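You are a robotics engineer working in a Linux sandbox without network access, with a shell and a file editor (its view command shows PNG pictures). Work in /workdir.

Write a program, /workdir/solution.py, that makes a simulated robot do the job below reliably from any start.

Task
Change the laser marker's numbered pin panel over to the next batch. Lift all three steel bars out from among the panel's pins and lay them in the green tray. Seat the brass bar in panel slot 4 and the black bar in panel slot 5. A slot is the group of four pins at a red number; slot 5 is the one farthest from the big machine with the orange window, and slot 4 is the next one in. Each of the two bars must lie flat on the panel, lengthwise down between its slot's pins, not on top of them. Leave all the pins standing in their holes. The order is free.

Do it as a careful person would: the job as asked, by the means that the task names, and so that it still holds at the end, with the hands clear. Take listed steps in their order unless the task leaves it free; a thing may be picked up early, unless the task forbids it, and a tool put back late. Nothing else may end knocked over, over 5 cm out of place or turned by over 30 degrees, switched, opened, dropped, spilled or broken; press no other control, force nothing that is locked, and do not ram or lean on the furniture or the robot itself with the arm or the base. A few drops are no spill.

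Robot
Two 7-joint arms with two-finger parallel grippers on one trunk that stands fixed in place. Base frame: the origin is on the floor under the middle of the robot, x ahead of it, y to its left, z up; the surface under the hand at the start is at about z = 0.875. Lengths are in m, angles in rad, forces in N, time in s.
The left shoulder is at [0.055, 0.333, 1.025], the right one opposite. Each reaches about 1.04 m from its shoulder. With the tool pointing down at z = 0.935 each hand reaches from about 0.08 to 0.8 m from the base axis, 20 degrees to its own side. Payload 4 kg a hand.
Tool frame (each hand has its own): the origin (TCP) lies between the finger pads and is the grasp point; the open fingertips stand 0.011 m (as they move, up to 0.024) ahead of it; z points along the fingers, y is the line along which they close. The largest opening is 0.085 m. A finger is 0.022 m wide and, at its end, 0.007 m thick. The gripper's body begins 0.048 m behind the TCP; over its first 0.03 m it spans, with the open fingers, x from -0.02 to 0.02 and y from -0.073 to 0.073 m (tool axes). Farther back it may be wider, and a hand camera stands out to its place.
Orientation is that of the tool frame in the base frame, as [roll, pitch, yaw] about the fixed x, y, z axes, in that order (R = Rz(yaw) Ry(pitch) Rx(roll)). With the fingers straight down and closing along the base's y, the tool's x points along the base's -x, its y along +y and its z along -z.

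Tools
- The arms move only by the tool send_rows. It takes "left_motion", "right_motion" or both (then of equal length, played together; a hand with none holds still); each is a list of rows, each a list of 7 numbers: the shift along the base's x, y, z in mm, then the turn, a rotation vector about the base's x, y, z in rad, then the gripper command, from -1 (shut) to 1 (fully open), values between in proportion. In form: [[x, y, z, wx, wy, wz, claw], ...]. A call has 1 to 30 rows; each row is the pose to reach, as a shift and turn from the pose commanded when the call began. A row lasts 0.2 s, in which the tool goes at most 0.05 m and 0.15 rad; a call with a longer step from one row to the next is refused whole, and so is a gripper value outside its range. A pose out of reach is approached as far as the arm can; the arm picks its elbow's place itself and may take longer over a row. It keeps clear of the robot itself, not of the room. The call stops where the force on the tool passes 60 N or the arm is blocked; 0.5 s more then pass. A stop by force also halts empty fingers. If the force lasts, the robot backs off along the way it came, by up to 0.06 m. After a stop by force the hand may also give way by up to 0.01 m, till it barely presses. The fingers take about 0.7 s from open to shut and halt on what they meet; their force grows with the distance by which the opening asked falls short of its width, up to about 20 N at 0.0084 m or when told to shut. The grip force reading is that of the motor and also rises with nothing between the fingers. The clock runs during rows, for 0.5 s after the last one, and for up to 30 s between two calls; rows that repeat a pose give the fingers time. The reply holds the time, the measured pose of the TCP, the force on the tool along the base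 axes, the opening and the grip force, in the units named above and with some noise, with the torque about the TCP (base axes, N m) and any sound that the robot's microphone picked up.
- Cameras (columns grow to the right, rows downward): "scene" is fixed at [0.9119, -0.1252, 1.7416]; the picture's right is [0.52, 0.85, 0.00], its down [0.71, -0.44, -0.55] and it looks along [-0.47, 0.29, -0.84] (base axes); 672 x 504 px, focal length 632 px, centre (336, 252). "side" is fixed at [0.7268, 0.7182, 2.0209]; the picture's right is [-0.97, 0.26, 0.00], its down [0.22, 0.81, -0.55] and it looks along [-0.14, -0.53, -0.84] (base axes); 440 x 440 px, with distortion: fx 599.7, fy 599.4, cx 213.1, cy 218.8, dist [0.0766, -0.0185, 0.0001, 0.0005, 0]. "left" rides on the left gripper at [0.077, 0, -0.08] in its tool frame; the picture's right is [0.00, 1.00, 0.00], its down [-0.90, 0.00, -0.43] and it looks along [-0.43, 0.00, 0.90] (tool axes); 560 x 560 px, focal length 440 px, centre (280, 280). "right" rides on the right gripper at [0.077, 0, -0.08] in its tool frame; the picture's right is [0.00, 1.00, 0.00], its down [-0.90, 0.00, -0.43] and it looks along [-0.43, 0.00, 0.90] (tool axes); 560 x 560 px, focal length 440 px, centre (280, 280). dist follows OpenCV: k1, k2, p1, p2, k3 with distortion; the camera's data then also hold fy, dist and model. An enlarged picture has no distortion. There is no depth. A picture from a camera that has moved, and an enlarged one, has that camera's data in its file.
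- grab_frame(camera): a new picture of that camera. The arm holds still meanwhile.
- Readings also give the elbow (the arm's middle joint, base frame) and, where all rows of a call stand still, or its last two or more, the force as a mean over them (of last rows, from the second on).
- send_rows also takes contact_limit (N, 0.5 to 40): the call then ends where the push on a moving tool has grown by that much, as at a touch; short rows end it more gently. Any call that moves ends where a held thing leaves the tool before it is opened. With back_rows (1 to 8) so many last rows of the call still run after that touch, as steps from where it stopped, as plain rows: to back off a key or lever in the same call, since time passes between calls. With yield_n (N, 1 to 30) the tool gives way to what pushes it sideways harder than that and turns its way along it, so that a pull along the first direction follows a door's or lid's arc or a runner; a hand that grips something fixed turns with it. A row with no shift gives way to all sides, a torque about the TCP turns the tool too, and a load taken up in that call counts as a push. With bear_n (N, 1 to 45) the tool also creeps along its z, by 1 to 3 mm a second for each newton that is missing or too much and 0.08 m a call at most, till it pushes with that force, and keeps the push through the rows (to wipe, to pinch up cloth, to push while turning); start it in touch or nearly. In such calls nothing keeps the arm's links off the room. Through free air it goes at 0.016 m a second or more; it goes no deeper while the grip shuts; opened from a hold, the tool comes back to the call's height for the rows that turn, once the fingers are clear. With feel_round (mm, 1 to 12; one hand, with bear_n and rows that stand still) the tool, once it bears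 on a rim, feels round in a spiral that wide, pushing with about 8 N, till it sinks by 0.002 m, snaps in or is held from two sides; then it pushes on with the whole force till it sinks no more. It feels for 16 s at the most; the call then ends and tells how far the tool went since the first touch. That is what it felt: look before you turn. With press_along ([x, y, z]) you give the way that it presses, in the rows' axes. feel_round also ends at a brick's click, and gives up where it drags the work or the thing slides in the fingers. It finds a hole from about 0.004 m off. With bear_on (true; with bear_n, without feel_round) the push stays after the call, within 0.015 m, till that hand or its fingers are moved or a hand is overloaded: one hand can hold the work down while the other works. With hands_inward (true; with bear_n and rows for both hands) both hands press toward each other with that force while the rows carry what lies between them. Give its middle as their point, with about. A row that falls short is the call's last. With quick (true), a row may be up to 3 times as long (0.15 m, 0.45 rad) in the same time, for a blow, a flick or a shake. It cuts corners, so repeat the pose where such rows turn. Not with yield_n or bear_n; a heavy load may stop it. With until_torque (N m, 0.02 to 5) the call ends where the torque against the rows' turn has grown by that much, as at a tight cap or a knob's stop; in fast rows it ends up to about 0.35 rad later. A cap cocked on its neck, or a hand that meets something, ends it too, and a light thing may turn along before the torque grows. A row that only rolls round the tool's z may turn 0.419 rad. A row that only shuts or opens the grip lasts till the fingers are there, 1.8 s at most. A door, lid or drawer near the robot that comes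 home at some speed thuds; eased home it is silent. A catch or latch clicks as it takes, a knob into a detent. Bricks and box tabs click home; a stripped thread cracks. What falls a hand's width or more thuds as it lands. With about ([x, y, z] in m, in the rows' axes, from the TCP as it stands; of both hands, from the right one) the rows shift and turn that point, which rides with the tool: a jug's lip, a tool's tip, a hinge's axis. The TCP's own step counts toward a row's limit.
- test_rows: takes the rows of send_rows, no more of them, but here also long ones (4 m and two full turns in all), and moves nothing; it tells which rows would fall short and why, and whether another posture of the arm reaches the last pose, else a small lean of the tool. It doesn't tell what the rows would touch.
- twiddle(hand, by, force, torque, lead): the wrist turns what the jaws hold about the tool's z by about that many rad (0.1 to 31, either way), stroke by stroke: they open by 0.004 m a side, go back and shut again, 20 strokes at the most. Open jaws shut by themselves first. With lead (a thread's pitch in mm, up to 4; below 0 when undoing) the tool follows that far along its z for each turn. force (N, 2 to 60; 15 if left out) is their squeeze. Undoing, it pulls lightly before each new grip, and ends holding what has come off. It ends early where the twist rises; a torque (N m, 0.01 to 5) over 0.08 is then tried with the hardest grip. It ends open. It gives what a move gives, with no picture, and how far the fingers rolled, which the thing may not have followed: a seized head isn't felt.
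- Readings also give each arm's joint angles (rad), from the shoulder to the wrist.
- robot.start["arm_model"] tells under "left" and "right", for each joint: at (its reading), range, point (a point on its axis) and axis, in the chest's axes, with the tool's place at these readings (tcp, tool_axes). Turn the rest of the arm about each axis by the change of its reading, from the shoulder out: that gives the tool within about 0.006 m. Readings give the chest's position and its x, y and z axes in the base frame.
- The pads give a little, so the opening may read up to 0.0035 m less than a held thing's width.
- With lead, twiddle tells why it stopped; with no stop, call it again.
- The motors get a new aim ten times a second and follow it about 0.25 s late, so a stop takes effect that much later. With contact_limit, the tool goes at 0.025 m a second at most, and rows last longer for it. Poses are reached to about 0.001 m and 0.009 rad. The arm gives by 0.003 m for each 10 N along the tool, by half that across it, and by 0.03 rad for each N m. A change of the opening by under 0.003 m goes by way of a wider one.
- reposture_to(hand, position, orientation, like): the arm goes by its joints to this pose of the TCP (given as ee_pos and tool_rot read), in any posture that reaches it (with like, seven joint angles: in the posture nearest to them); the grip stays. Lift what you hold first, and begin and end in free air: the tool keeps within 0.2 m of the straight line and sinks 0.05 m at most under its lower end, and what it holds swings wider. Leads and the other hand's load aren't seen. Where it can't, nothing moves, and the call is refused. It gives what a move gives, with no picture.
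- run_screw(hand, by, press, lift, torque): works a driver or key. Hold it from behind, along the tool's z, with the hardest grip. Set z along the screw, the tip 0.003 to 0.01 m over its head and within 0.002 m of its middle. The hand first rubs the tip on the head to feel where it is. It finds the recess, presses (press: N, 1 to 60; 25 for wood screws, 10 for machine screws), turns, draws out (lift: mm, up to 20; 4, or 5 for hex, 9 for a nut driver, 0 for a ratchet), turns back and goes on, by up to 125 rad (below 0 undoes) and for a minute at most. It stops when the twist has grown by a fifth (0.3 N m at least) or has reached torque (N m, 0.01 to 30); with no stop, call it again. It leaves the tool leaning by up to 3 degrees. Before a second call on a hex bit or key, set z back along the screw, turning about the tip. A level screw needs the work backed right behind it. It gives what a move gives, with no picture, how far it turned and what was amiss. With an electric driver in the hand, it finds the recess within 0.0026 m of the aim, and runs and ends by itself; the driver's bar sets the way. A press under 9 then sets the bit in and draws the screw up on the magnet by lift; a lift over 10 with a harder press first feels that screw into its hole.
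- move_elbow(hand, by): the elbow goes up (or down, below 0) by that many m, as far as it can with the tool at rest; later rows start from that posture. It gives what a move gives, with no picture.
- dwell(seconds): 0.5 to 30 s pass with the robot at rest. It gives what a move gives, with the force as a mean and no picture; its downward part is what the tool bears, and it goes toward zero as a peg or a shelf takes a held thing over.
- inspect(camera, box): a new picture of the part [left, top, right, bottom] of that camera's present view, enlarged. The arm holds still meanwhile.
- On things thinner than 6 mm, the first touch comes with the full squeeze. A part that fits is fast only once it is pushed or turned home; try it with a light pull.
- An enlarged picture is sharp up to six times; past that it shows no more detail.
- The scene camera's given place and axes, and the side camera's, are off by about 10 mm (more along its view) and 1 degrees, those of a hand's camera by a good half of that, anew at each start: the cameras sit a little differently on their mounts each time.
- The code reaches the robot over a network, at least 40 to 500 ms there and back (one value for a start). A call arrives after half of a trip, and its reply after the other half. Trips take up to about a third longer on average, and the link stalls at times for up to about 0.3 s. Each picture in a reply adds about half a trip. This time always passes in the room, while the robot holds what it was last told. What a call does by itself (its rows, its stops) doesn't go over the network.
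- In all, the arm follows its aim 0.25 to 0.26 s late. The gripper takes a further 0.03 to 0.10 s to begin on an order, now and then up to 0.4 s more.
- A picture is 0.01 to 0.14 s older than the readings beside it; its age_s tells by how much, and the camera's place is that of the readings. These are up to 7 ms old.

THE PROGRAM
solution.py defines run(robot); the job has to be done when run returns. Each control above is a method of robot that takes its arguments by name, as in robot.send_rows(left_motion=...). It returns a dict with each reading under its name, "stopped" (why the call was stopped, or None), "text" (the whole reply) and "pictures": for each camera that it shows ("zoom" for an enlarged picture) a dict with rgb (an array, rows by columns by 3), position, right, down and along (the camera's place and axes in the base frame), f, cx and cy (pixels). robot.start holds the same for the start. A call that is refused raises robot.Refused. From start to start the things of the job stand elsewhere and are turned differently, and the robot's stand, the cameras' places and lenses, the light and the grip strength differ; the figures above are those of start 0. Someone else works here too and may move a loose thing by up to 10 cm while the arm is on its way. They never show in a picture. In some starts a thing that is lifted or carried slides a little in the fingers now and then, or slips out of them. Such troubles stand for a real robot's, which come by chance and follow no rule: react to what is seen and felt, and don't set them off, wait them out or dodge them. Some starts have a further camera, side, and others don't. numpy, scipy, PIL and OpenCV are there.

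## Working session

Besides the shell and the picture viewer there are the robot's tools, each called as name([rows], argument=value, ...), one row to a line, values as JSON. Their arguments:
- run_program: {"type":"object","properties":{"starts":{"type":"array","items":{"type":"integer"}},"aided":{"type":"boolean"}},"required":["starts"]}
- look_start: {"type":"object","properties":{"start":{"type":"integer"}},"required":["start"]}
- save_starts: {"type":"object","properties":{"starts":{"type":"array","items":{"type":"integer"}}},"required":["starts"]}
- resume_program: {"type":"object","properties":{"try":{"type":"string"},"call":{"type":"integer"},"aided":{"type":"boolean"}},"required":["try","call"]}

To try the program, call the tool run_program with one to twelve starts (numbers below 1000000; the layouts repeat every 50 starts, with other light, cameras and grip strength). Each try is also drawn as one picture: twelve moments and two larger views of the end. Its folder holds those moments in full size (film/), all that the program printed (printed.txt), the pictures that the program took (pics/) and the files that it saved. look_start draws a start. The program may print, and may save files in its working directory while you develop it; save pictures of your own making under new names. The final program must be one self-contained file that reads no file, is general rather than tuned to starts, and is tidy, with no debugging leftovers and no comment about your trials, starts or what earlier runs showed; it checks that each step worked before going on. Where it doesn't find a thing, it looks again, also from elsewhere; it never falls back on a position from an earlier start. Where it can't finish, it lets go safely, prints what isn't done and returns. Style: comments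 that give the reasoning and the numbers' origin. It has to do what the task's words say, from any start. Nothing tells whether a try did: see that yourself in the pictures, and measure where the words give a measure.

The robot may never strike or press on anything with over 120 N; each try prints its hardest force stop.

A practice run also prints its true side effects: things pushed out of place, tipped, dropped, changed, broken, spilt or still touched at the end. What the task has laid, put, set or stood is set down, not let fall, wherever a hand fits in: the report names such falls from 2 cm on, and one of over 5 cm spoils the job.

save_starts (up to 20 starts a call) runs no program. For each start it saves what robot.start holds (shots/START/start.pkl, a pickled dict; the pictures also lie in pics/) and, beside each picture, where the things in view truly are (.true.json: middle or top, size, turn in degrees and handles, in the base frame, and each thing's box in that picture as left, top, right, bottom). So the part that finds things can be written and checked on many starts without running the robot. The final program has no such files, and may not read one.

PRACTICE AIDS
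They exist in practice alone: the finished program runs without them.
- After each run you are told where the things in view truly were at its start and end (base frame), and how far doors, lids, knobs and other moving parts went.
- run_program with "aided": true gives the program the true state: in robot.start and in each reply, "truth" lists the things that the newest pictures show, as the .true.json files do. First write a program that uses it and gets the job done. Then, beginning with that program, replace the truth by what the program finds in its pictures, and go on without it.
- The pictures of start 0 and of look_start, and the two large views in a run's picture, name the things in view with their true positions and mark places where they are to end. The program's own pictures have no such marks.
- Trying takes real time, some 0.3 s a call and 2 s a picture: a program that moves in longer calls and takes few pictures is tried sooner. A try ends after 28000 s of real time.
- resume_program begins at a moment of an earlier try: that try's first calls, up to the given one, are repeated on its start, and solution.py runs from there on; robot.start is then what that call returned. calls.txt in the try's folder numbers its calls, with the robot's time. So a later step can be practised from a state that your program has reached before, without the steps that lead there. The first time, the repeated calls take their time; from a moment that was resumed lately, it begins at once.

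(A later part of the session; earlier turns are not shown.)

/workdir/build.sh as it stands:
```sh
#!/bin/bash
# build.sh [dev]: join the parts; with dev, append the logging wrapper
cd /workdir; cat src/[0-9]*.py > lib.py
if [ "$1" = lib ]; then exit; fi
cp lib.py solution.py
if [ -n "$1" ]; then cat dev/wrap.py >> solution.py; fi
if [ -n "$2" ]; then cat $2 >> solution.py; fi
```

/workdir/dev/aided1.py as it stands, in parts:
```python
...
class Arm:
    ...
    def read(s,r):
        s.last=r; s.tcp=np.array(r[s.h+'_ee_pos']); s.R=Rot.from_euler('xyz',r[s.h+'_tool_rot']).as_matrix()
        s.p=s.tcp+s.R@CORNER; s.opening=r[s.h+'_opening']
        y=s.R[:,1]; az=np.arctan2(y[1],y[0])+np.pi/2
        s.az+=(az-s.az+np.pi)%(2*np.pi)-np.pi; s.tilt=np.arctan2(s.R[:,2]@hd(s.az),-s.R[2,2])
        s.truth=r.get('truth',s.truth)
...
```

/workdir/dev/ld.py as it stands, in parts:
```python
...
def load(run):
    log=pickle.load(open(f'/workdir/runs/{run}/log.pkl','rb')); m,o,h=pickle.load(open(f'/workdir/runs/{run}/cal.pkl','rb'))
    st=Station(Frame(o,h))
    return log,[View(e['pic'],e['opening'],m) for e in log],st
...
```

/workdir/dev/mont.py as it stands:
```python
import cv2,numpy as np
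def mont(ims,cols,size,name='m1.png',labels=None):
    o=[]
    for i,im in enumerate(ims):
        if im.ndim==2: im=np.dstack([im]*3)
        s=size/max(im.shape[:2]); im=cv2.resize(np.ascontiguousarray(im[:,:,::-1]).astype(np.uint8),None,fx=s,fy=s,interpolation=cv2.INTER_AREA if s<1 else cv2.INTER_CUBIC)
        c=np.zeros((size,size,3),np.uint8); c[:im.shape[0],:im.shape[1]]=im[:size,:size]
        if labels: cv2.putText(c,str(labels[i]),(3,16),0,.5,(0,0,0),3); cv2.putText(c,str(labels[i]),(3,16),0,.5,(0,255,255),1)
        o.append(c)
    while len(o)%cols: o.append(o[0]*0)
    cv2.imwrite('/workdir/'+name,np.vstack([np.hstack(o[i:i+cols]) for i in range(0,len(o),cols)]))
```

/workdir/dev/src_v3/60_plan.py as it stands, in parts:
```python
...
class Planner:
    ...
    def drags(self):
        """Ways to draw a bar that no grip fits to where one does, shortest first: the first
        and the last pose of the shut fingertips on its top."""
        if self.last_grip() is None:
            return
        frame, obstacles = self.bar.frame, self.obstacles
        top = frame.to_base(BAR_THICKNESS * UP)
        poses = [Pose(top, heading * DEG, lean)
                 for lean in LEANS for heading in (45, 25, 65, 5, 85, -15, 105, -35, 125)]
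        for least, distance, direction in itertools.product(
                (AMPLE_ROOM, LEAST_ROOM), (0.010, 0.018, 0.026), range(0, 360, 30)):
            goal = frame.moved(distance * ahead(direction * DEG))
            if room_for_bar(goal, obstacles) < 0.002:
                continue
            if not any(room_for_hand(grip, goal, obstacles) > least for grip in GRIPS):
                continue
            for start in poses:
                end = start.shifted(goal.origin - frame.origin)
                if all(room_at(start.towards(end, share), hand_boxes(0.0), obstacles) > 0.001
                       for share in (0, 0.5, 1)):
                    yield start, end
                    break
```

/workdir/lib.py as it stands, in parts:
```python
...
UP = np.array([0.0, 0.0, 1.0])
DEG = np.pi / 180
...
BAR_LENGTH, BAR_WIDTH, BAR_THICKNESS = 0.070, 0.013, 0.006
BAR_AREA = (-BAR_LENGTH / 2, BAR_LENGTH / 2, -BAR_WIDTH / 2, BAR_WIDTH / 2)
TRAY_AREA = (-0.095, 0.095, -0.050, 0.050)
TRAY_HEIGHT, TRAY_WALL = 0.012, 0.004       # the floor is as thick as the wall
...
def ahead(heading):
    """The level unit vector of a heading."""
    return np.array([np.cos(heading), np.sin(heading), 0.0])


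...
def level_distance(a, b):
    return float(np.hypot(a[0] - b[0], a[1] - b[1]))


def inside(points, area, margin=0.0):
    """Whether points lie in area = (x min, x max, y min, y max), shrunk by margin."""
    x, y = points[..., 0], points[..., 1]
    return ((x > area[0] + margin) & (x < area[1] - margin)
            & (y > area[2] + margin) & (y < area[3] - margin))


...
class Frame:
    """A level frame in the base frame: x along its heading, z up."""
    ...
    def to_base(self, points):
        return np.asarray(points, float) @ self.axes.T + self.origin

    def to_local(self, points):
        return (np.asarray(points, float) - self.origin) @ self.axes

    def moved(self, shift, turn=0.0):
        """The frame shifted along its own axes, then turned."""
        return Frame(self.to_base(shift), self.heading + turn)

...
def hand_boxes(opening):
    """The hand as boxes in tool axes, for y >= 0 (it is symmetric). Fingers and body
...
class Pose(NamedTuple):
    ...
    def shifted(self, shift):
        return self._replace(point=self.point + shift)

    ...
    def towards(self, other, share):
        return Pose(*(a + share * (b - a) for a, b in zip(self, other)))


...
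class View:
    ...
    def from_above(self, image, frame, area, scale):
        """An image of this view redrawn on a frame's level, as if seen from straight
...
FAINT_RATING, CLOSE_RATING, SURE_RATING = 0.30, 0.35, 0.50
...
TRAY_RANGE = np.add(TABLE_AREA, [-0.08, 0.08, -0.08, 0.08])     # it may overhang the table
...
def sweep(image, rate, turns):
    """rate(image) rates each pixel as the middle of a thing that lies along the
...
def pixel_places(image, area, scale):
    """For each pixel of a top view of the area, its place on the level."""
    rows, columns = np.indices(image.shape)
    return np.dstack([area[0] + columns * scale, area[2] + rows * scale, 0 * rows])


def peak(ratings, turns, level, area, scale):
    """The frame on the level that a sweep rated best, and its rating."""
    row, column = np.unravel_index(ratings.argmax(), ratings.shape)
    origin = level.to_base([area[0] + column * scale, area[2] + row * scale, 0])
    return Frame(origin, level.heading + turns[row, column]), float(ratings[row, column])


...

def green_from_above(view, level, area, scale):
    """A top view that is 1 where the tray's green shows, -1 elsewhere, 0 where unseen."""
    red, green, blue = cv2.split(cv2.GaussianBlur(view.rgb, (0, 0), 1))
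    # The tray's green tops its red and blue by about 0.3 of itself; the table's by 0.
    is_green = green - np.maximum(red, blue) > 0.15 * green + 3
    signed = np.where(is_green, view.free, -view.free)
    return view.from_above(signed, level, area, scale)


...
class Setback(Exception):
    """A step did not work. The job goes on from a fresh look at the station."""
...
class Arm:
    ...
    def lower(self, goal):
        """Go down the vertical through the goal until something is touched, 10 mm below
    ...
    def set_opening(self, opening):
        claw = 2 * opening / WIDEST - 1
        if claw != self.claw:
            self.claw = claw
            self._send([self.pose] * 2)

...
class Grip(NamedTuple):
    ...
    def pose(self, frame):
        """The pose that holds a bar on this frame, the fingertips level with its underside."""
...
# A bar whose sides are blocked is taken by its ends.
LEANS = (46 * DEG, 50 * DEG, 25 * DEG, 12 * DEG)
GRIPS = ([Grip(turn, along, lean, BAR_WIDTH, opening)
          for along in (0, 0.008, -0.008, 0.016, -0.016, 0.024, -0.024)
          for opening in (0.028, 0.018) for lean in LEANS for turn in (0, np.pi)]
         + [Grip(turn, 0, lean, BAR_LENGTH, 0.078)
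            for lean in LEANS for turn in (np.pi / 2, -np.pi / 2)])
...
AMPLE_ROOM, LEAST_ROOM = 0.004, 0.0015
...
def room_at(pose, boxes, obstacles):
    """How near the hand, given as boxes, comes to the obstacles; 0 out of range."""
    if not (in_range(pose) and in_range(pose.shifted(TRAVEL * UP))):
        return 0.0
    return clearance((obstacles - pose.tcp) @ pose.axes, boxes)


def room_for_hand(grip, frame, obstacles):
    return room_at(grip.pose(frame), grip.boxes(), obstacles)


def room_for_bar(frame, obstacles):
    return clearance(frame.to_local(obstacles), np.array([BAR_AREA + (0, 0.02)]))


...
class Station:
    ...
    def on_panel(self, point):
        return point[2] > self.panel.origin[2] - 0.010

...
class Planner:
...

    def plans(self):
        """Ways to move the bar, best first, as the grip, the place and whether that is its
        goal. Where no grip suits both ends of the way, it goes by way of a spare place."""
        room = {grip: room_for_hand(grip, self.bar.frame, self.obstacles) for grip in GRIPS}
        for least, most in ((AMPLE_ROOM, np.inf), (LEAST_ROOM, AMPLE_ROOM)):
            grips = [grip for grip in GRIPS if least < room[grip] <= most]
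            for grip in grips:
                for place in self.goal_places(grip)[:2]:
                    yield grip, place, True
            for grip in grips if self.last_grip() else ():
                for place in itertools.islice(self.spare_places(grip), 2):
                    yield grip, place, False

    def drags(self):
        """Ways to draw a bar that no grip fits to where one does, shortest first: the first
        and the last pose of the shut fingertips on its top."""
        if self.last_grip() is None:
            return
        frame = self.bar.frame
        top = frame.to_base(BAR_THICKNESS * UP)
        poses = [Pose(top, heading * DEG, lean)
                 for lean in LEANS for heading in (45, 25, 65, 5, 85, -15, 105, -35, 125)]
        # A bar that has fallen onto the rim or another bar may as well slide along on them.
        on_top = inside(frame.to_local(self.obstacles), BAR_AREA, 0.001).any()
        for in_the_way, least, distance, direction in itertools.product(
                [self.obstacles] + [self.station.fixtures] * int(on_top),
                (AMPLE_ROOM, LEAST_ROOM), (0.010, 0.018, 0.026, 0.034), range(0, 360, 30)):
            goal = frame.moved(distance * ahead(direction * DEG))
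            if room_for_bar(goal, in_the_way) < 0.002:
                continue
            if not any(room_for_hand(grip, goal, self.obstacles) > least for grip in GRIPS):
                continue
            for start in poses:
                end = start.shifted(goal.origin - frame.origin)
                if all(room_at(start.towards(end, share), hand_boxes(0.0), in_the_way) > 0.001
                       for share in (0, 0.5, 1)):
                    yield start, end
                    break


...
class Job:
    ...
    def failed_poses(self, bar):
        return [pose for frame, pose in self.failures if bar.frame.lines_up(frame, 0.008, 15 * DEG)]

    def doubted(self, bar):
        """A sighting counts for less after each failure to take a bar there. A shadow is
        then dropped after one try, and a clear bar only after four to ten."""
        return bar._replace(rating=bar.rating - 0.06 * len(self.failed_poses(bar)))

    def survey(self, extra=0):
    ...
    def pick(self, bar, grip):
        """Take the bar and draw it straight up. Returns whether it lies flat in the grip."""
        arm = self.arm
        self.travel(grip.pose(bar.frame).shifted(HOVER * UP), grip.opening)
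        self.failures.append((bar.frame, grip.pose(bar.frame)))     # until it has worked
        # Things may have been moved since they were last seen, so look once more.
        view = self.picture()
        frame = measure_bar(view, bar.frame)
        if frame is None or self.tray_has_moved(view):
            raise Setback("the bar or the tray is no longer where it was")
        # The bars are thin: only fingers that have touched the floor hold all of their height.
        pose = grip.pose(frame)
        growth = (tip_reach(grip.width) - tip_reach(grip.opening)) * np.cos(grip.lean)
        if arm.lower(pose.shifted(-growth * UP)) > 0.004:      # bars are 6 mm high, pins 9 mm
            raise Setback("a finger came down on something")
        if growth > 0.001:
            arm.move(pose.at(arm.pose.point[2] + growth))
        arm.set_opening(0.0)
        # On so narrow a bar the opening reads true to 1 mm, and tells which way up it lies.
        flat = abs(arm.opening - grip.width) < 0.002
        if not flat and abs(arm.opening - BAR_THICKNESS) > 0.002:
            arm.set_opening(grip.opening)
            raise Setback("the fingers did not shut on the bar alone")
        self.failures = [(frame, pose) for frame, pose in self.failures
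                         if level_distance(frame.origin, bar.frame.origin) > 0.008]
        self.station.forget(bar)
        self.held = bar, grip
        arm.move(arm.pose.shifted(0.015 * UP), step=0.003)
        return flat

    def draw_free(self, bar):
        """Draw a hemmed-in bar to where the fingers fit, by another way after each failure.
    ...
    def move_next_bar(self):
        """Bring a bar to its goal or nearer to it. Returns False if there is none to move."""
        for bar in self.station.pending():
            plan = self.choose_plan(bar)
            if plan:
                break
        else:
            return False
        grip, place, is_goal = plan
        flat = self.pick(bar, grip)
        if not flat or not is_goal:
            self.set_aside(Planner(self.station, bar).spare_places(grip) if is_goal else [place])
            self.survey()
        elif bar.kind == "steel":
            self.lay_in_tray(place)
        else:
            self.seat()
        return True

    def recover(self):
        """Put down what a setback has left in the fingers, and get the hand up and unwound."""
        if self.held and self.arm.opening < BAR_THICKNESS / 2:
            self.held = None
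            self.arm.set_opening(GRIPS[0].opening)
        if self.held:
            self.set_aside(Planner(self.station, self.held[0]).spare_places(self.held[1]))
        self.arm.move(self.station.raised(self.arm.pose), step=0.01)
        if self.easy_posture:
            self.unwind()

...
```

```bash
cd /workdir && cat src/50_arm.py; cat dev/wrap.py; cat dev/hook2.py; cat dev/mc2.py; cat dev/st.py
```

```text
# ---------------------------------------------------------------- moving

class Setback(Exception):
    """A step did not work. The job goes on from a fresh look at the station."""


class FellShort(Setback):
    """The hand met nothing, but the arm could not take it all the way."""


def wrist_of(pose):
    return pose.tcp - WRIST * pose.axes[:, 2]


def stretch(pose):
    """How far the right arm's wrist is from its shoulder."""
    return float(np.linalg.norm(wrist_of(pose) - SHOULDER))


def within_reach(pose):
    """The pose, shifted level by as little as puts it in easy reach, well within STRETCH."""
    arm = wrist_of(pose) - SHOULDER
    level = np.hypot(arm[0], arm[1])
    length = np.clip(stretch(pose), STRETCH[0] + 0.04, STRETCH[1] - 0.015)
    wanted = np.sqrt(max(length ** 2 - arm[2] ** 2, 0.04))
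    return pose.shifted(at_height(arm, 0) * (wanted / level - 1))


def path_through(poses, step, turn):
    """Poses on straight lines through the given ones, at most step and turn apart."""
    path = []
    for start, goal in zip(poses, poses[1:]):
        angle = np.hypot(goal.heading - start.heading, goal.lean - start.lean)
        way = np.linalg.norm(goal.point - start.point) + angle * np.linalg.norm(CORNER)
        count = int(max(way / step, angle / turn)) + 1
        path += [start.towards(goal, (k + 1) / count) for k in range(count)]
    return path


class Arm:
    """One arm, with its latest readings."""

    def __init__(self, robot, side):
        self.robot, self.side = robot, side
        self.claw = 1.0
        self.pose = Pose(None, np.pi, 0.0)      # only to count the heading on from
        self._read(robot.start)

    def _read(self, reply):
        self.tcp = np.array(reply[f"{self.side}_ee_pos"])
        self.axes = Rotation.from_euler("xyz", reply[f"{self.side}_tool_rot"]).as_matrix()
        self.opening = reply[f"{self.side}_opening"]
        self.joints = reply[f"{self.side}_joint angles"]
        heading = np.arctan2(self.axes[1, 1], self.axes[0, 1]) + np.pi / 2
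        heading = self.pose.heading + wrap(heading - self.pose.heading)
        lean = np.arctan2(self.axes[:, 2] @ ahead(heading), -self.axes[2, 2])
        self.pose = Pose(self.tcp + self.axes @ CORNER, heading, lean)

    def _rows(self, path):
        rows = [np.r_[(pose.tcp - self.tcp) * 1000,
                      Rotation.from_matrix(pose.axes @ self.axes.T).as_rotvec(), self.claw]
                for pose in path]
        return {f"{self.side}_motion": np.array(rows).tolist()}

    def _send(self, path, **options):
        """Run a path in calls of 24 rows, which turn by under half a turn each. Returns
        the setback that ended it early, if any."""
        for k in range(0, len(path), 24):
            reply = self.robot.send_rows(**self._rows(path[k:k + 24]), **options)
            self._read(reply)
            if reply["stopped"]:
                return Setback(reply["stopped"])
            if any("out of reach" in key for key in reply):
                return FellShort("a pose was out of reach")
        return None

    def can_reach(self, *poses):
        path = path_through([self.pose, *poses], 0.4, 0.6)      # test rows may be long
        reply = self.robot.test_rows(**self._rows(path[:30]))
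        return not any("fall short" in key for key in reply)

    def move(self, *poses, step=0.03):
        """Go through the poses, step metres a row and within the rows' limit of 0.15 rad,
        and come to rest at the last. A long move can end some millimetres off; a short
        one then makes up for it."""
        goal = poses[-1]
        for way in (poses, [goal], [goal]):
            stop = self._send(path_through([self.pose, *way], step, 0.12) + [goal] * 2)
            if stop:
                raise stop
            if np.linalg.norm(self.pose.point - goal.point) < 0.003:
                return
        raise FellShort("the hand did not get there")

    def lower(self, goal):
        """Go down the vertical through the goal until something is touched, 10 mm below
        the goal at the latest. Returns how far above the goal that was. The arm stops 0.25 s
        late and gives 0.3 mm a newton, so rows of 2 mm add only about 8 N to the touch."""
        way = [goal.at(self.pose.point[2] - 0.001), goal.shifted(-0.010 * UP)]
        stop = self._send(path_through([self.pose, *way], 0.002, 0.03), contact_limit=TOUCH)
        if "force" not in str(stop):
            raise stop or Setback("nothing was there to touch")
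        return self.pose.point[2] - goal.point[2]

    def rub(self, shift, force):
        """Slide level by a shift, bearing down on what the fingers touch."""
        path = path_through([self.pose, self.pose.shifted(shift)], 0.002, 0.03)
        self._send(path, bear_n=force, press_along=[0, 0, -1])

    def set_opening(self, opening):
        claw = 2 * opening / WIDEST - 1
        if claw != self.claw:
            self.claw = claw
            self._send([self.pose] * 2)

    def reposture(self, pose, joints):
        """Go to a pose in the posture that is nearest to these joint angles."""
        self._read(self.robot.reposture_to(
            hand=self.side, position=pose.tcp.tolist(), like=joints,
            orientation=Rotation.from_matrix(pose.axes).as_euler("xyz").tolist()))


# ---- development wrapper (not part of the final program)
import pickle as _pickle
_run = run
INJECT = None
JOB = []
_init = Job.__init__
Job.__init__ = lambda j, r: (JOB.append(j), _init(j, r))[1]


class _Spy:
    def __init__(s, robot):
        s._r = robot; s.log = []; s.last = robot.start; s.truth = robot.start.get('truth'); s.lines = []; s.n = 0
        s.start = robot.start; s.Refused = robot.Refused

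    def __getattr__(s, name):
        f = getattr(s._r, name)

        def call(**k):
            r = (INJECT(s, f, k) if INJECT and name == 'send_rows' else f(**k)); s.n += 1
            if 'right_ee_pos' in r: s.last = r
            s.truth = r.get('truth', s.truth)
            for p in r.get('pictures', {}).values():
                s.log.append(dict(pic=p, truth=s.truth, opening=s.last['right_opening'], n=s.n, time=s.last['time'],
                                  tcp=s.last['right_ee_pos'], rot=s.last['right_tool_rot']))
            l = s.last
            if name in ('grab_frame', 'inspect'):
                s.lines.append(f"{s.n} pic {len(s.log) - 1}")
            elif name == 'test_rows':
                s.lines.append(f"{s.n} test " + r['text'][:400].replace('\n', ' '))
            else:
                R = Rotation.from_euler('xyz', l['right_tool_rot']).as_matrix(); p = l['right_ee_pos'] + R @ CORNER
                h = np.arctan2(R[1, 1], R[0, 1]) + np.pi / 2
                s.lines.append(f"{s.n} {l['time']:.1f} {name[:4]}{len(k.get('right_motion', []))} {np.round(p, 4).tolist()} h{wrap(h) / DEG:.1f} l{np.arccos(-R[2, 2]) / DEG:.1f} op{l['right_opening']} g{l['right_gripper_force']} F{l['right_wrist_force']} j{np.round(l['right_joint angles'], 1).tolist()} "
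                               + (l['stopped'] or '')[:110] + ' '.join(q + str(v)[:150] for q, v in l.items() if 'reach' in q or 'hear' in q))
            return r
        return call


def note(*a):
    SPY.lines.append('# ' + ' '.join(str(x) for x in a))


def _fmt(v):
    if isinstance(v, Frame): return f"F({np.round(v.origin, 4).tolist()},{v.heading / DEG:.1f})"
    if isinstance(v, Bar): return f"{v.kind}{_fmt(v.frame)}r{v.rating:.2f}"
    if isinstance(v, Grip): return f"G(t{v.turn / DEG:.0f} a{v.along} l{v.lean / DEG:.0f} o{v.opening})"
    if isinstance(v, Pose): return f"P({np.round(v.point, 4).tolist()},{v.heading / DEG:.1f},{v.lean / DEG:.0f})"
    if isinstance(v, View): return 'V'
    if isinstance(v, float): return f"{v:.4f}"
    if isinstance(v, (list, tuple)): return '[' + ' '.join(_fmt(x) for x in v) + ']'
    if isinstance(v, np.ndarray): return str(np.round(v, 4).tolist()) if v.size < 7 else f"arr{v.shape}"
    return str(v)[:40]


def _trace(owner, name, after=None):
    f = owner[name] if isinstance(owner, dict) else getattr(owner, name)

    def g(*a, **k):
        try:
            r = f(*a, **k)
        except Exception as e:
            note(name, 'RAISED', repr(e)[:120]); raise
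        note(name, _fmt(a if isinstance(owner, dict) else a[1:]) if after is None else after(a[0]), '->', _fmt(r))
        return r
    if isinstance(owner, dict): owner[name] = g
    else: setattr(owner, name, g)


for _n in ('choose_plan', 'pick', 'let_go', 'aim_at_slot', 'see_lying', 'set_aside', 'draw_free'): _trace(Job, _n)
_trace(Job, 'survey', lambda j: 'tray ' + _fmt(j.station.tray) + _fmt(j.station.bars) + f' pending {len(j.station.pending())}')
_trace(Job, 'find_panel', lambda j: (_pickle.dump((j.mount, j.station.panel.origin, j.station.panel.heading), open('cal.pkl', 'wb')), _fmt([j.mount, j.station.panel]))[1])
_trace(Arm, 'lower')
_trace(globals(), 'measure_bar')


def run(robot):
    global SPY
    SPY = _Spy(robot)
    try:
        _run(SPY)
    finally:
        open('trace.txt', 'w').write('\n'.join(SPY.lines) + '\n')
        _pickle.dump(SPY.log, open('log.pkl', 'wb'))


# ---- development only: drop steel bars on the rim or on laid bars where no grip fits
_lay = Job.lay_in_tray
_count = [0]


def _lay2(job, place):
    st, (bar, grip) = job.station, job.held
    _count[0] += 1
    if _count[0] not in (2, 4):
        return _lay(job, place)
    rng = np.random.default_rng([_count[0], int(abs(job.robot.start['right_ee_pos'][1]) * 1e4)])
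    obstacles = st.obstacles()
    for _ in range(400):
        f = st.tray.moved([rng.uniform(-.09, .09), rng.uniform(-.05, .05), 0.004], rng.uniform(0, 2 * np.pi))
        pose = grip.pose(f.moved(0.011 * UP))
        if not in_range(pose) or room_for_bar(f, obstacles) > 0 or room_at(pose, grip.boxes(), st.fixtures) < .01:
            continue
        if any(room_for_hand(g, f, obstacles) > LEAST_ROOM for g in GRIPS):
            continue
        if job.arm.can_reach(*st.way(job.arm.pose, pose, grip), pose):
            job.travel(pose.shifted(0.015 * UP)); job.arm.move(pose, step=0.005); job.let_go()
            job.arm.move(pose.shifted(0.02 * UP), step=0.005)
            note('PLANTED', _fmt(f))
            raise Setback('planted')
    _lay(job, place)


Job.lay_in_tray = _lay2
from ld import *
import time
LAY,R=pickle.load(open('mc.pkl','rb'))
ims=[];lab=[]
for r in [r for r in R if r[2] in ('none',)][:35]:
    o,h,t,a,B=LAY[r[0]]; st=Station(Frame(o,h)); st.tray=Frame(t,a); st.bars=[Bar(k,Frame(c,a),.8) for k,c,a in r[5]]
    st.laid=[b.frame for b in st.bars[:-1]]
    t0=time.time(); d=next(Planner(st,st.bars[-1]).drags(),None); t0=time.time()-t0
    f=Frame(*r[4]); im=np.full((220,220,3),255,np.uint8); lv=Frame(f.origin,h)
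    def px(p): q=lv.to_local(p); return np.round(np.c_[110-q[:,1]*1300,110-q[:,0]*1300]).astype(np.int32)
    for p in px(st.obstacles(st.bars[-1])): cv2.circle(im,tuple(p.tolist()),1,(0,0,0),-1)
    cv2.polylines(im,[px(f.to_base(outline(BAR_AREA,[0],.1)))],True,(255,0,0),1); cv2.rectangle(im,(0,0),(219,219),(0,0,255))
    if d: cv2.polylines(im,[px(f.to_base(outline(BAR_AREA,[0],.1))+d[1].point-d[0].point)],True,(0,180,0),1)
    ims.append(im); lab.append(f"{r[0]} {t0:.0f}s {bool(d)}")
mont(ims,7,220,labels=lab)
"""st.py RUN: a short story of the trace, only bars off their slots"""
import sys,re
for l in open(f'/workdir/runs/{sys.argv[1]}/trace.txt'):
    l=l.strip()
    def F(m): 
        c=eval(m[1]); return f"({c[0]*1000:.0f},{c[1]*1000:.0f}{',P' if c[2]>.95 else ''};{float(m[2])%180:.0f})"
    if re.match(r'# (survey|choose_plan|draw_free|PLANTED|measure_bar.*None|.*RAISED)',l) or 'held thing' in l:
        if 'held thing' in l: l='SLIP'
        l=re.sub(r'F\((\[[^\]]*\]),([-0-9.]*)\)',F,l)
        if l.startswith('# survey'): l=re.sub(r'(brass|black)\([^)]*\)r0\.[6-9]\d ?','',l)
        if l.startswith('# choose_plan') and ('brass' in l or 'black' in l) and 'True' in l and float(re.search(r'r(0\.\d+)',l)[1])>.6: continue
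        if l.startswith('# measure_bar'): l='  notseen'
        for a,b in (('# ',''),('steel','s'),(' -> None','>-'),('choose_plan','plan'),('pending','p'),("RAISED Setback",''),('the bar or the tray is no longer where it was','moved')): l=l.replace(a,b)
        print(l[:200])
```

```bash
cd /workdir && cp -r src dev/src_v5 && python - <<'EOF'
import re
def sub(path, old, new):
    s = open(path).read()
    assert s.count(old) == 1, (path, old[:60], s.count(old))
    open(path, 'w').write(s.replace(old, new))

# 1. drags: strict obstacles only
sub('src/60_plan.py', '''        # A bar that has fallen onto the rim or another bar may as well slide along on them.
        on_top = inside(frame.to_local(self.obstacles), BAR_AREA, 0.001).any()
        for in_the_way, least, distance, direction in itertools.product(
                [self.obstacles] + [self.station.fixtures] * int(on_top),
                (AMPLE_ROOM, LEAST_ROOM), (0.010, 0.018, 0.026, 0.034), range(0, 360, 30)):
            goal = frame.moved(distance * ahead(direction * DEG))
            if room_for_bar(goal, in_the_way) < 0.002:
''', '''        for least, distance, direction in itertools.product(
                (AMPLE_ROOM, LEAST_ROOM), (0.010, 0.018, 0.026, 0.034), range(0, 360, 30)):
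            goal = frame.moved(distance * ahead(direction * DEG))
            if room_for_bar(goal, self.obstacles) < 0.002:
''')
sub('src/60_plan.py', '''                if all(room_at(start.towards(end, share), hand_boxes(0.0), in_the_way) > 0.001
''', '''                if all(room_at(start.towards(end, share), hand_boxes(0.0), self.obstacles) > 0.001
''')

# 3. third tier of grips
sub('src/60_plan.py', '''    def plans(self):
        """Ways to move the bar, best first, as the grip, the place and whether that is its
        goal. Where no grip suits both ends of the way, it goes by way of a spare place."""
        room = {grip: room_for_hand(grip, self.bar.frame, self.obstacles) for grip in GRIPS}
        for least, most in ((AMPLE_ROOM, np.inf), (LEAST_ROOM, AMPLE_ROOM)):
            grips = [grip for grip in GRIPS if least < room[grip] <= most]
            for grip in grips:
''', '''    def first_grips(self):
        """The grips that can take the bar as it lies, in groups from best to worst."""
        station, frame = self.station, self.bar.frame
        room = {grip: room_for_hand(grip, frame, self.obstacles) for grip in GRIPS}
        yield [grip for grip in GRIPS if room[grip] > AMPLE_ROOM]
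        yield [grip for grip in GRIPS if LEAST_ROOM < room[grip] <= AMPLE_ROOM]
        # A bar that has fallen onto the rim or another bar stands out where it rests on that.
        # There the fingers can take it even if they come down on the same.
        near = frame.to_local(self.obstacles)
        rests = near[inside(near, BAR_AREA, 0.001), 0]
        if len(rests) and not station.on_panel(frame.origin):
            grips = [grip for grip in GRIPS if grip.opening == NARROW_OPENING
                     and room_for_hand(grip, frame, station.fixtures) > AMPLE_ROOM]
            yield sorted(grips, key=lambda grip: np.abs(rests - grip.along).min())

    def plans(self):
        """Ways to move the bar, best first, as the grip, the place and whether that is its
        goal. Where no grip suits both ends of the way, it goes by way of a spare place."""
        for grips in self.first_grips():
            for grip in grips:
''')
sub('src/60_plan.py', '''LEANS = (46 * DEG, 50 * DEG, 25 * DEG, 12 * DEG)
''', '''LEANS = (46 * DEG, 50 * DEG, 25 * DEG, 12 * DEG)
WIDE_OPENING, NARROW_OPENING = 0.028, 0.018     # 7.5 or 2.5 mm off either side of the bar
''')
sub('src/60_plan.py', '''          for opening in (0.028, 0.018) for lean in LEANS for turn in (0, np.pi)]
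''', '''          for opening in (WIDE_OPENING, NARROW_OPENING) for lean in LEANS for turn in (0, np.pi)]
''')
sub('src/70_job.py', "self.arm.set_opening(GRIPS[0].opening)", "self.arm.set_opening(WIDE_OPENING)")

# 2. pick
sub('src/70_job.py', '''        if arm.lower(pose.shifted(-growth * UP)) > 0.004:      # bars are 6 mm high, pins 9 mm
            raise Setback("a finger came down on something")
''', '''        height = arm.lower(pose.shifted(-growth * UP))
        # Bars are 6 mm high. The fingers may shut on top of one or of the rim, but not of a pin.
        on_floor = height < 0.004
        if not on_floor and (self.station.on_panel(frame.origin) or height > TRAY_HEIGHT + 0.003):
            raise Setback("a finger came down on something")
''')
sub('src/70_job.py', '''        # On so narrow a bar the opening reads true to 1 mm, and tells which way up it lies.
        flat = abs(arm.opening - grip.width) < 0.002
        if not flat and abs(arm.opening - BAR_THICKNESS) > 0.002:
''', '''        # On things so narrow the opening reads true to 1 mm. That tells which way up the bar
        # lies, and tells its narrow side from the tray's wall.
        flat = abs(arm.opening - grip.width) < 0.002
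        if not flat and abs(arm.opening - BAR_THICKNESS) > 0.0012:
''')
sub('src/70_job.py', '''        return flat

''', '''        return flat and on_floor

''')
sub('src/70_job.py', '''"""Take the bar and draw it straight up. Returns whether it lies flat in the grip."""''',
 '''"""Take the bar and draw it straight up. Returns whether it is held flat and in full."""''')
sub('src/70_job.py', '''        flat = self.pick(bar, grip)
        if not flat or not is_goal:
''', '''        held_well = self.pick(bar, grip)
        if not held_well or not is_goal:
''')

# 4. doubted
sub('src/70_job.py', '''        """A sighting counts for less after each failure to take a bar there. A shadow is
        then dropped after one try, and a clear bar only after four to ten."""
        return bar._replace(rating=bar.rating - 0.06 * len(self.failed_poses(bar)))
''', '''        """An unsure sighting counts for less after each failure to take a bar there, by so
        much that a shadow is dropped after one try."""
        doubt = 0.06 * len(self.failed_poses(bar))
        return bar if bar.rating > SURE_RATING else bar._replace(rating=bar.rating - doubt)
''')

# 5. green map
s = open('src/40_things.py').read()
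i = s.index('def green_from_above')
s = s[:i] + '''def green_from_above(views, level, scale):
    """A top view that is 1 where the tray's green shows, -1 elsewhere, 0 where unseen."""
    votes = 0
    for view in views:
        red, green, blue = cv2.split(cv2.GaussianBlur(view.rgb, (0, 0), 1))
        # The tray's green tops its red and blue by about 0.3 of itself; the table's by 0.
        is_green = green - np.maximum(red, blue) > 0.15 * green + 3
        signed = np.where(is_green, view.free, -view.free)
        votes += view.from_above(signed, level, TRAY_RANGE, scale)
    # Bars that lie in the tray hide its green: close gaps of up to 20 mm.
    gap = np.ones((int(0.020 / scale) | 1,) * 2, np.uint8)
    votes[cv2.morphologyEx(votes, cv2.MORPH_CLOSE, gap) > 0] = 1
    return np.sign(votes)


def find_tray(views, table):
    """The tray's frame on the table, or None. At half the tray's height its outline is
    wider than the tray by the same on all sides, so the middle comes out right."""
    level, scale = table.moved(TRAY_HEIGHT / 2 * UP), 0.002
    green = cv2.GaussianBlur(green_from_above(views, level, scale), (0, 0), 2)
    size = tuple(int(2 * TRAY_AREA[k] / scale) | 1 for k in (1, 3))
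    ratings, turns = sweep(green, lambda image: cv2.blur(image, size), np.arange(0, 180, 1.5) * DEG)
    frame, rating = peak(ratings, turns, level, TRAY_RANGE, scale)
    # The blur leaves 0.9 for a tray in full view.
    return frame.moved(-TRAY_HEIGHT / 2 * UP) if rating > 0.7 else None


def tray_has_moved(view, table, tray):
    """Whether over 3 square cm of a view disagree with where the tray should be. The 5 to
    8 mm on either side of its outline don't count: there the rim's height misleads."""
    level, scale = table.moved(TRAY_HEIGHT / 2 * UP), 0.002
    green = green_from_above([view], level, scale)
    places = tray.to_local(level.to_base(pixel_places(green, TRAY_RANGE, scale)))
    wrong = ((green < 0) & inside(places, TRAY_AREA, 0.005)
             | (green > 0) & ~inside(places, TRAY_AREA, -0.008))
    return wrong.sum() * scale ** 2 > 3e-4
'''
open('src/40_things.py', 'w').write(s)
EOF
cat dev/src_v5/[0-9]*.py > dev/lib_v5.py; ./build.sh lib; awk 'length>100' lib.py; python -c "import lib; print(int(0.020/0.002)|1)"; cat dev/ld.py; ls dev; ls runs | tail -30; ls runs/*/log.pkl | tail -20
```

```text
11
import sys,pickle; sys.path[:0]=['/workdir','/workdir/dev']
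from lib import *
import lib
from mont import mont
def load(run):
    log=pickle.load(open(f'/workdir/runs/{run}/log.pkl','rb')); m,o,h=pickle.load(open(f'/workdir/runs/{run}/cal.pkl','rb'))
    st=Station(Frame(o,h))
    return log,[View(e['pic'],e['opening'],m) for e in log],st
def crop(v,p,r=70):
    u=np.round(v.project(np.array(p,float))).astype(int)
    im=np.pad(v.rgb.astype(np.uint8),((400,400),(400,400),(0,0)))
    u=np.clip(u,-300,860)+400
    return im[u[1]-r:u[1]+r,u[0]-r:u[0]+r]
a1.py
a2.py
a3.py
a4.py
aided1.py
b1.py
b2.py
b3.py
b4.py
b5.py
b6.py
b7.py
b8.py
b9.py
ba.py
c1.py
c2.py
c3.pkl
c3.py
c4.py
cases.pkl
col.pkl
cov.py
cov2.py
cov3.py
d1.py
d2.py
d3.py
d4.py
e1.py
e2.py
e3.py
e4.py
e5.py
e6.py
e7.py
edge.pkl
ev.pkl
ev.py
ev_p1.pkl
evm.pkl
evm.py
first.py
g.py
he0.npy
hook.py
hook2.py
inject.py
ld.py
ld2.py
lib_v5.py
mc.pkl
mc.py
mc2.py
mcv.py
meas.py
mkset.py
mont.py
o_sc14.txt
p1.py
probe2.py
src_v1
src_v2
src_v3
src_v4
src_v5
st.py
story.sh
t1.py
t2.py
t3.py
t4.py
t5.py
t6.py
t7.py
t8.py
t9.py
wrap.py
020_start67
020_start9
021_start50
021_start51
021_start52
021_start53
021_start54
021_start55
021_start56
021_start57
021_start58
021_start59
021_start60
021_start61
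022_start54
022_start58
022_start59
022_start62
022_start64
022_start66
022_start69
022_start70
023_start103
023_start106
023_start109
023_start113
023_start118
023_start120
023_start124
023_start129
runs/020_start106/log.pkl
runs/020_start109/log.pkl
runs/020_start116/log.pkl
runs/020_start17/log.pkl
runs/020_start67/log.pkl
runs/020_start9/log.pkl
runs/021_start50/log.pkl
runs/021_start51/log.pkl
runs/021_start52/log.pkl
runs/021_start53/log.pkl
runs/021_start55/log.pkl
runs/021_start56/log.pkl
runs/021_start60/log.pkl
runs/021_start61/log.pkl
runs/022_start54/log.pkl
runs/022_start62/log.pkl
runs/022_start64/log.pkl
runs/022_start66/log.pkl
runs/022_start69/log.pkl
runs/022_start70/log.pkl
```

```bash
cd /workdir/dev && cat > f1.py <<'EOF'
from ld import *
import lib_v5, glob, re, os
for p in sorted(glob.glob('/workdir/runs/02*/log.pkl')):
    run=p.split('/')[-2]
    try: log,views,st=load(run)
    except Exception as e: print(run,'x'); continue
    T=open(f'/workdir/runs/{run}/trace.txt').read().splitlines()
    k=next(i for i,l in enumerate(T) if l.startswith('# survey'))
    m=re.search(r'tray F\((\[[^\]]*\]),([-0-9.]*)\)',T[k]); tray=Frame(eval(m[1]),float(m[2])*DEG)
    n=max(int(l.split()[-1]) for l in T[:k] if ' pic ' in l)
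    tv=views[n-1:n+1]
    a,b=lib_v5.find_tray(tv,st.table),find_tray(tv,st.table)
    vs=views[n+1:]
    old=sum(lib_v5.tray_has_moved(v,st.table,tray) for v in vs); new=sum(tray_has_moved(v,st.table,tray) for v in vs)
    sh=[sum(tray_has_moved(v,st.table,tray.moved(d)) for v in vs) for d in ([.02,0,0],[0,.02,0],[-.02,0,0],[0,-.02,0])]
    print(run,len(vs),'old',old,'new',new,'shifted',sh, a and b and (round(level_distance(a.origin,b.origin),4), round((a.heading-b.heading)/DEG,1)))
EOF
python f1.py
```

```text
020_start106 x
020_start109 x
020_start116 x
020_start17 x
020_start67 x
020_start9 x
021_start50 19 old 8 new 3 shifted [np.int64(8), np.int64(8), np.int64(8), np.int64(8)] (0.0, 0.0)
021_start51 19 old 8 new 4 shifted [np.int64(8), np.int64(9), np.int64(8), np.int64(9)] (0.0, 0.0)
021_start52 19 old 8 new 3 shifted [np.int64(8), np.int64(8), np.int64(8), np.int64(8)] (0.0, 0.0)
021_start53 19 old 8 new 4 shifted [np.int64(8), np.int64(8), np.int64(8), np.int64(9)] (0.0, 0.0)
021_start55 24 old 8 new 3 shifted [np.int64(10), np.int64(10), np.int64(10), np.int64(11)] (0.0, 0.0)
021_start56 32 old 15 new 3 shifted [np.int64(15), np.int64(15), np.int64(16), np.int64(18)] (0.0, 0.0)
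021_start60 19 old 9 new 3 shifted [np.int64(8), np.int64(9), np.int64(9), np.int64(9)] (0.0, 0.0)
021_start61 19 old 8 new 3 shifted [np.int64(8), np.int64(8), np.int64(8), np.int64(8)] (0.0, 0.0)
022_start54 27 old 12 new 6 shifted [np.int64(13), np.int64(13), np.int64(13), np.int64(13)] (0.0, 0.0)
022_start62 19 old 8 new 3 shifted [np.int64(8), np.int64(8), np.int64(8), np.int64(8)] (0.0, 0.0)
022_start64 19 old 8 new 4 shifted [np.int64(8), np.int64(8), np.int64(8), np.int64(9)] (0.0, 0.0)
022_start66 19 old 8 new 3 shifted [np.int64(8), np.int64(8), np.int64(8), np.int64(8)] (0.0, 0.0)
022_start69 19 old 8 new 4 shifted [np.int64(8), np.int64(8), np.int64(9), np.int64(8)] (0.0, 0.0)
022_start70 19 old 8 new 3 shifted [np.int64(8), np.int64(8), np.int64(8), np.int64(8)] (0.0, 0.0)
```

```bash
cd /workdir && ./build.sh && cp -r src dev/src_v6 && wc -l solution.py
```

```text
1454 solution.py
```

run_program(starts=[59,71,73,77])

```text
start 59: the program ran to its end; ended at 238 s after 109 calls; force stops 0; side effects: none; picture: runs/024_start59/film.png
truly, at the start (base frame, m): steel bar middle [0.69, 0.215, 0.965], turned 135.0 degrees; done tray top [0.355, -0.078, 0.88], turned -175.0 degrees; brass bar middle [0.474, 0.049, 0.878], turned 135.0 degrees; panel slot 4 top [0.687, 0.212, 0.962], turned 135.0 degrees; black aluminium bar middle [0.544, -0.021, 0.88], turned 135.0 degrees; panel slot 5 top [0.636, 0.262, 0.962], turned 135.0 degrees; steel bar middle [0.737, 0.161, 0.965], turned 135.0 degrees; steel bar middle [0.788, 0.111, 0.965], turned 135.0 degrees; marked-parts tray middle [0.355, -0.078, 0.882], turned -175.0 degrees; locating pin middle [0.61, 0.251, 0.963], turned 135.0 degrees; locating pin middle [0.625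, 0.236, 0.963], turned 135.0 degrees; locating pin middle [0.647, 0.288, 0.963], turned 135.0 degrees; locating pin middle [0.661, 0.201, 0.963], turned 135.0 degrees; locating pin middle [0.662, 0.273, 0.963], turned 135.0 degrees; locating pin middle [0.676, 0.186, 0.963], turned 135.0 degrees
truly, at the end (base frame, m): steel bar middle [0.308, -0.081, 0.883], turned -146.0 degrees; done tray top [0.355, -0.078, 0.88], turned -175.0 degrees; brass bar middle [0.688, 0.211, 0.965], turned 135.0 degrees; panel slot 4 top [0.687, 0.212, 0.962], turned 135.0 degrees; black aluminium bar middle [0.639, 0.264, 0.965], turned 135.0 degrees; panel slot 5 top [0.636, 0.262, 0.962], turned 135.0 degrees; steel bar middle [0.353, -0.078, 0.883], turned -145.0 degrees; steel bar middle [0.398, -0.076, 0.884], turned -161.0 degrees; marked-parts tray middle [0.355, -0.078, 0.882], turned -175.0 degrees; degreaser spray middle [0.216, 0.81, 1.01], turned -60.0 degrees; thickness gauge middle [0.339, 0.735, 0.98], turned 135.0 degrees; parts scale middle [0.495, 0.608, 0.884], turned 135.0 degrees; station three button flap middle [0.577, -0.459, 0.893], turned to -0.0 degrees (shut 0.0, open 115.0); station three start button middle [0.583, -0.464, 0.891], slid to -0.0 (shut 0.0, open 0.004); station two button flap middle [0.754, -0.282, 0.893], turned to -0.0 degrees (shut 0.0, open 115.0); station two start button middle [0.759, -0.287, 0.891], slid to -0.0 (shut 0.0, open 0.004)
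truly, parts that move: station three button flap turns from 0 (shut) to 115 (open) degrees: -0 at the start, -0 to -0 on the way, -0 at the end; station three start button slides from 0 (shut) to 4 (open) mm: -0 at the start, -0 to -0 on the way, -0 at the end; station two button flap turns from 0 (shut) to 115 (open) degrees: -0 at the start, -0 to -0 on the way, -0 at the end; station two start button slides from 0 (shut) to 4 (open) mm: -0 at the start, -0 to -0 on the way, -0 at the end
The panel is changed over.

start 71: the program ran to its end; ended at 417 s after 189 calls; force stops 0; side effects: none; picture: runs/024_start71/film.png
truly, at the start (base frame, m): steel bar middle [0.69, 0.215, 0.965], turned 135.0 degrees; done tray top [0.435, -0.113, 0.881], turned 128.0 degrees; brass bar middle [0.474, 0.049, 0.878], turned 135.0 degrees; panel slot 4 top [0.687, 0.212, 0.962], turned 135.0 degrees; black aluminium bar middle [0.532, -0.051, 0.88], turned -13.0 degrees; panel slot 5 top [0.636, 0.262, 0.962], turned 135.0 degrees; steel bar middle [0.737, 0.161, 0.965], turned 135.0 degrees; steel bar middle [0.788, 0.111, 0.965], turned 135.0 degrees; locating pin middle [0.61, 0.251, 0.963], turned 135.0 degrees; marked-parts tray middle [0.435, -0.113, 0.883], turned 128.0 degrees; locating pin middle [0.625, 0.236, 0.963], turned 135.0 degrees; locating pin middle [0.647, 0.288, 0.963], turned 135.0 degrees; locating pin middle [0.662, 0.273, 0.963], turned 135.0 degrees; locating pin middle [0.661, 0.201, 0.963], turned 135.0 degrees; locating pin middle [0.676, 0.186, 0.963], turned 135.0 degrees; locating pin middle [0.698, 0.238, 0.963], turned 135.0 degrees
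truly, at the end (base frame, m): steel bar middle [0.412, -0.07, 0.884], turned 54.0 degrees; done tray top [0.436, -0.113, 0.881], turned 128.0 degrees; brass bar middle [0.686, 0.211, 0.965], turned 135.0 degrees; panel slot 4 top [0.687, 0.212, 0.962], turned 135.0 degrees; black aluminium bar middle [0.637, 0.263, 0.965], turned -45.0 degrees; panel slot 5 top [0.636, 0.262, 0.962], turned 135.0 degrees; steel bar middle [0.413, -0.113, 0.883], turned -141.0 degrees; steel bar middle [0.463, -0.148, 0.884], turned 174.0 degrees; marked-parts tray middle [0.436, -0.113, 0.883], turned 128.0 degrees; thickness gauge middle [0.339, 0.735, 0.98], turned 135.0 degrees; parts scale middle [0.495, 0.608, 0.884], turned 135.0 degrees; glass cleaner spray middle [0.156, 0.919, 1.01], turned -75.0 degrees; station two button flap middle [0.754, -0.282, 0.893], turned to -0.0 degrees (shut 0.0, open 115.0); rubber stamp middle [0.488, 0.813, 0.914], turned 135.0 degrees; station two start button middle [0.759, -0.287, 0.891], slid to -0.0 (shut 0.0, open 0.004)
truly, parts that move: station two button flap turns from 0 (shut) to 115 (open) degrees: -0 at the start, -0 to -0 on the way, -0 at the end; station two start button slides from 0 (shut) to 4 (open) mm: -0 at the start, -0 to -0 on the way, -0 at the end
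Setback: stopped in row 11 (right hand): the held thing left the tool; the commanded pose is now the measured one
Setback: stopped in row 12 (right hand): the held thing left the tool; the commanded pose is now the measured one
The panel is changed over.

start 73: the program ran to its end; ended at 283 s after 114 calls; force stops 0; side effects: none; picture: runs/024_start73/film.png
truly, at the start (base frame, m): steel bar middle [0.69, 0.215, 0.965], turned 135.0 degrees; done tray top [0.489, -0.178, 0.881], turned -85.0 degrees; brass bar middle [0.474, 0.049, 0.878], turned 135.0 degrees; panel slot 4 top [0.687, 0.212, 0.962], turned 135.0 degrees; black aluminium bar middle [0.562, -0.016, 0.88], turned 179.0 degrees; panel slot 5 top [0.636, 0.262, 0.962], turned 135.0 degrees; steel bar middle [0.737, 0.161, 0.965], turned 135.0 degrees; steel bar middle [0.788, 0.111, 0.965], turned 135.0 degrees; marked-parts tray middle [0.489, -0.178, 0.883], turned -85.0 degrees; locating pin middle [0.61, 0.251, 0.963], turned 135.0 degrees; locating pin middle [0.625, 0.236, 0.963], turned 135.0 degrees; locating pin middle [0.647, 0.288, 0.963], turned 135.0 degrees; locating pin middle [0.662, 0.273, 0.963], turned 135.0 degrees; locating pin middle [0.661, 0.201, 0.963], turned 135.0 degrees; locating pin middle [0.676, 0.186, 0.963], turned 135.0 degrees; locating pin middle [0.698, 0.238, 0.963], turned 135.0 degrees
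truly, at the end (base frame, m): steel bar middle [0.494, -0.135, 0.884], turned -145.0 degrees; done tray top [0.489, -0.178, 0.88], turned -85.0 degrees; brass bar middle [0.686, 0.211, 0.965], turned 135.0 degrees; panel slot 4 top [0.687, 0.212, 0.962], turned 135.0 degrees; black aluminium bar middle [0.637, 0.261, 0.965], turned 135.0 degrees; panel slot 5 top [0.636, 0.262, 0.962], turned 135.0 degrees; steel bar middle [0.486, -0.181, 0.883], turned -130.0 degrees; steel bar middle [0.483, -0.224, 0.883], turned -160.0 degrees; gauge plunger middle [0.356, 0.752, 1.012], slid to -0.0 (shut 0.0, open 0.014); marked-parts tray middle [0.489, -0.178, 0.882], turned -85.0 degrees; degreaser spray middle [0.216, 0.81, 1.01], turned -60.0 degrees; thickness gauge middle [0.339, 0.735, 0.98], turned 135.0 degrees; parts scale middle [0.495, 0.608, 0.884], turned 135.0 degrees; glass cleaner spray middle [0.156, 0.919, 1.01], turned -75.0 degrees; station three button flap middle [0.577, -0.459, 0.893], turned to -0.0 degrees (shut 0.0, open 115.0); station three start button middle [0.583, -0.464, 0.891], slid to -0.0 (shut 0.0, open 0.004)
truly, parts that move: gauge plunger slides from 0 (shut) to 14 (open) mm: -0 at the start, -0 to -0 on the way, -0 at the end; parts scale tare button slides from 0 (shut) to 2 (open) mm: -0 at the start, -0 to -0 on the way, -0 at the end; station three button flap turns from 0 (shut) to 115 (open) degrees: -0 at the start, -0 to -0 on the way, -0 at the end; station three start button slides from 0 (shut) to 4 (open) mm: -0 at the start, -0 to -0 on the way, -0 at the end; station two button flap turns from 0 (shut) to 115 (open) degrees: -0 at the start, -0 to -0 on the way, -0 at the end; station two start button slides from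 0 (shut) to 4 (open) mm: -0 at the start, -0 to -0 on the way, -0 at the end
The panel is changed over.

start 77: the program ran to its end; ended at 236 s after 109 calls; force stops 0; side effects: none; picture: runs/024_start77/film.png
truly, at the start (base frame, m): steel bar middle [0.69, 0.215, 0.965], turned 135.0 degrees; done tray top [0.421, -0.132, 0.88], turned 148.0 degrees; brass bar middle [0.474, 0.049, 0.878], turned 135.0 degrees; panel slot 4 top [0.687, 0.212, 0.962], turned 135.0 degrees; black aluminium bar middle [0.56, -0.011, 0.88], turned 121.0 degrees; panel slot 5 top [0.636, 0.262, 0.962], turned 135.0 degrees; steel bar middle [0.737, 0.161, 0.965], turned 135.0 degrees; steel bar middle [0.788, 0.111, 0.965], turned 135.0 degrees; marked-parts tray middle [0.421, -0.132, 0.882], turned 148.0 degrees; locating pin middle [0.61, 0.251, 0.963], turned 135.0 degrees; locating pin middle [0.625, 0.236, 0.963], turned 135.0 degrees; locating pin middle [0.661, 0.201, 0.963], turned 135.0 degrees; locating pin middle [0.647, 0.288, 0.963], turned 135.0 degrees; locating pin middle [0.662, 0.273, 0.963], turned 135.0 degrees; locating pin middle [0.676, 0.186, 0.963], turned 135.0 degrees; locating pin middle [0.711, 0.15, 0.963], turned 135.0 degrees
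truly, at the end (base frame, m): steel bar middle [0.42, -0.132, 0.883], turned 179.0 degrees; done tray top [0.421, -0.132, 0.88], turned 148.0 degrees; brass bar middle [0.687, 0.212, 0.965], turned 135.0 degrees; panel slot 4 top [0.687, 0.212, 0.962], turned 135.0 degrees; black aluminium bar middle [0.637, 0.263, 0.965], turned 135.0 degrees; panel slot 5 top [0.636, 0.262, 0.962], turned 135.0 degrees; steel bar middle [0.458, -0.158, 0.883], turned 179.0 degrees; steel bar middle [0.381, -0.11, 0.883], turned -151.0 degrees; marked-parts tray middle [0.421, -0.132, 0.882], turned 148.0 degrees; gauge plunger middle [0.356, 0.752, 1.012], slid to -0.0 (shut 0.0, open 0.014); thickness gauge middle [0.339, 0.735, 0.98], turned 135.0 degrees; parts scale middle [0.495, 0.608, 0.884], turned 135.0 degrees; station three button flap middle [0.577, -0.459, 0.893], turned to -0.0 degrees (shut 0.0, open 115.0); station three start button middle [0.583, -0.464, 0.891], slid to -0.0 (shut 0.0, open 0.004); rubber stamp middle [0.488, 0.813, 0.914], turned 135.0 degrees; station two button flap middle [0.754, -0.282, 0.893], turned to -0.0 degrees (shut 0.0, open 115.0)
truly, parts that move: gauge plunger slides from 0 (shut) to 14 (open) mm: -0 at the start, -0 to -0 on the way, -0 at the end; station three button flap turns from 0 (shut) to 115 (open) degrees: -0 at the start, -0 to -0 on the way, -0 at the end; station three start button slides from 0 (shut) to 4 (open) mm: -0 at the start, -0 to -0 on the way, -0 at the end; station two button flap turns from 0 (shut) to 115 (open) degrees: -0 at the start, -0 to -0 on the way, -0 at the end; station two start button slides from 0 (shut) to 4 (open) mm: -0 at the start, -0 to -0 on the way, -0 at the end
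The panel is changed over.
```

```bash
cd /workdir && ./build.sh dev dev/hook2.py
```

```text
(no output)
```

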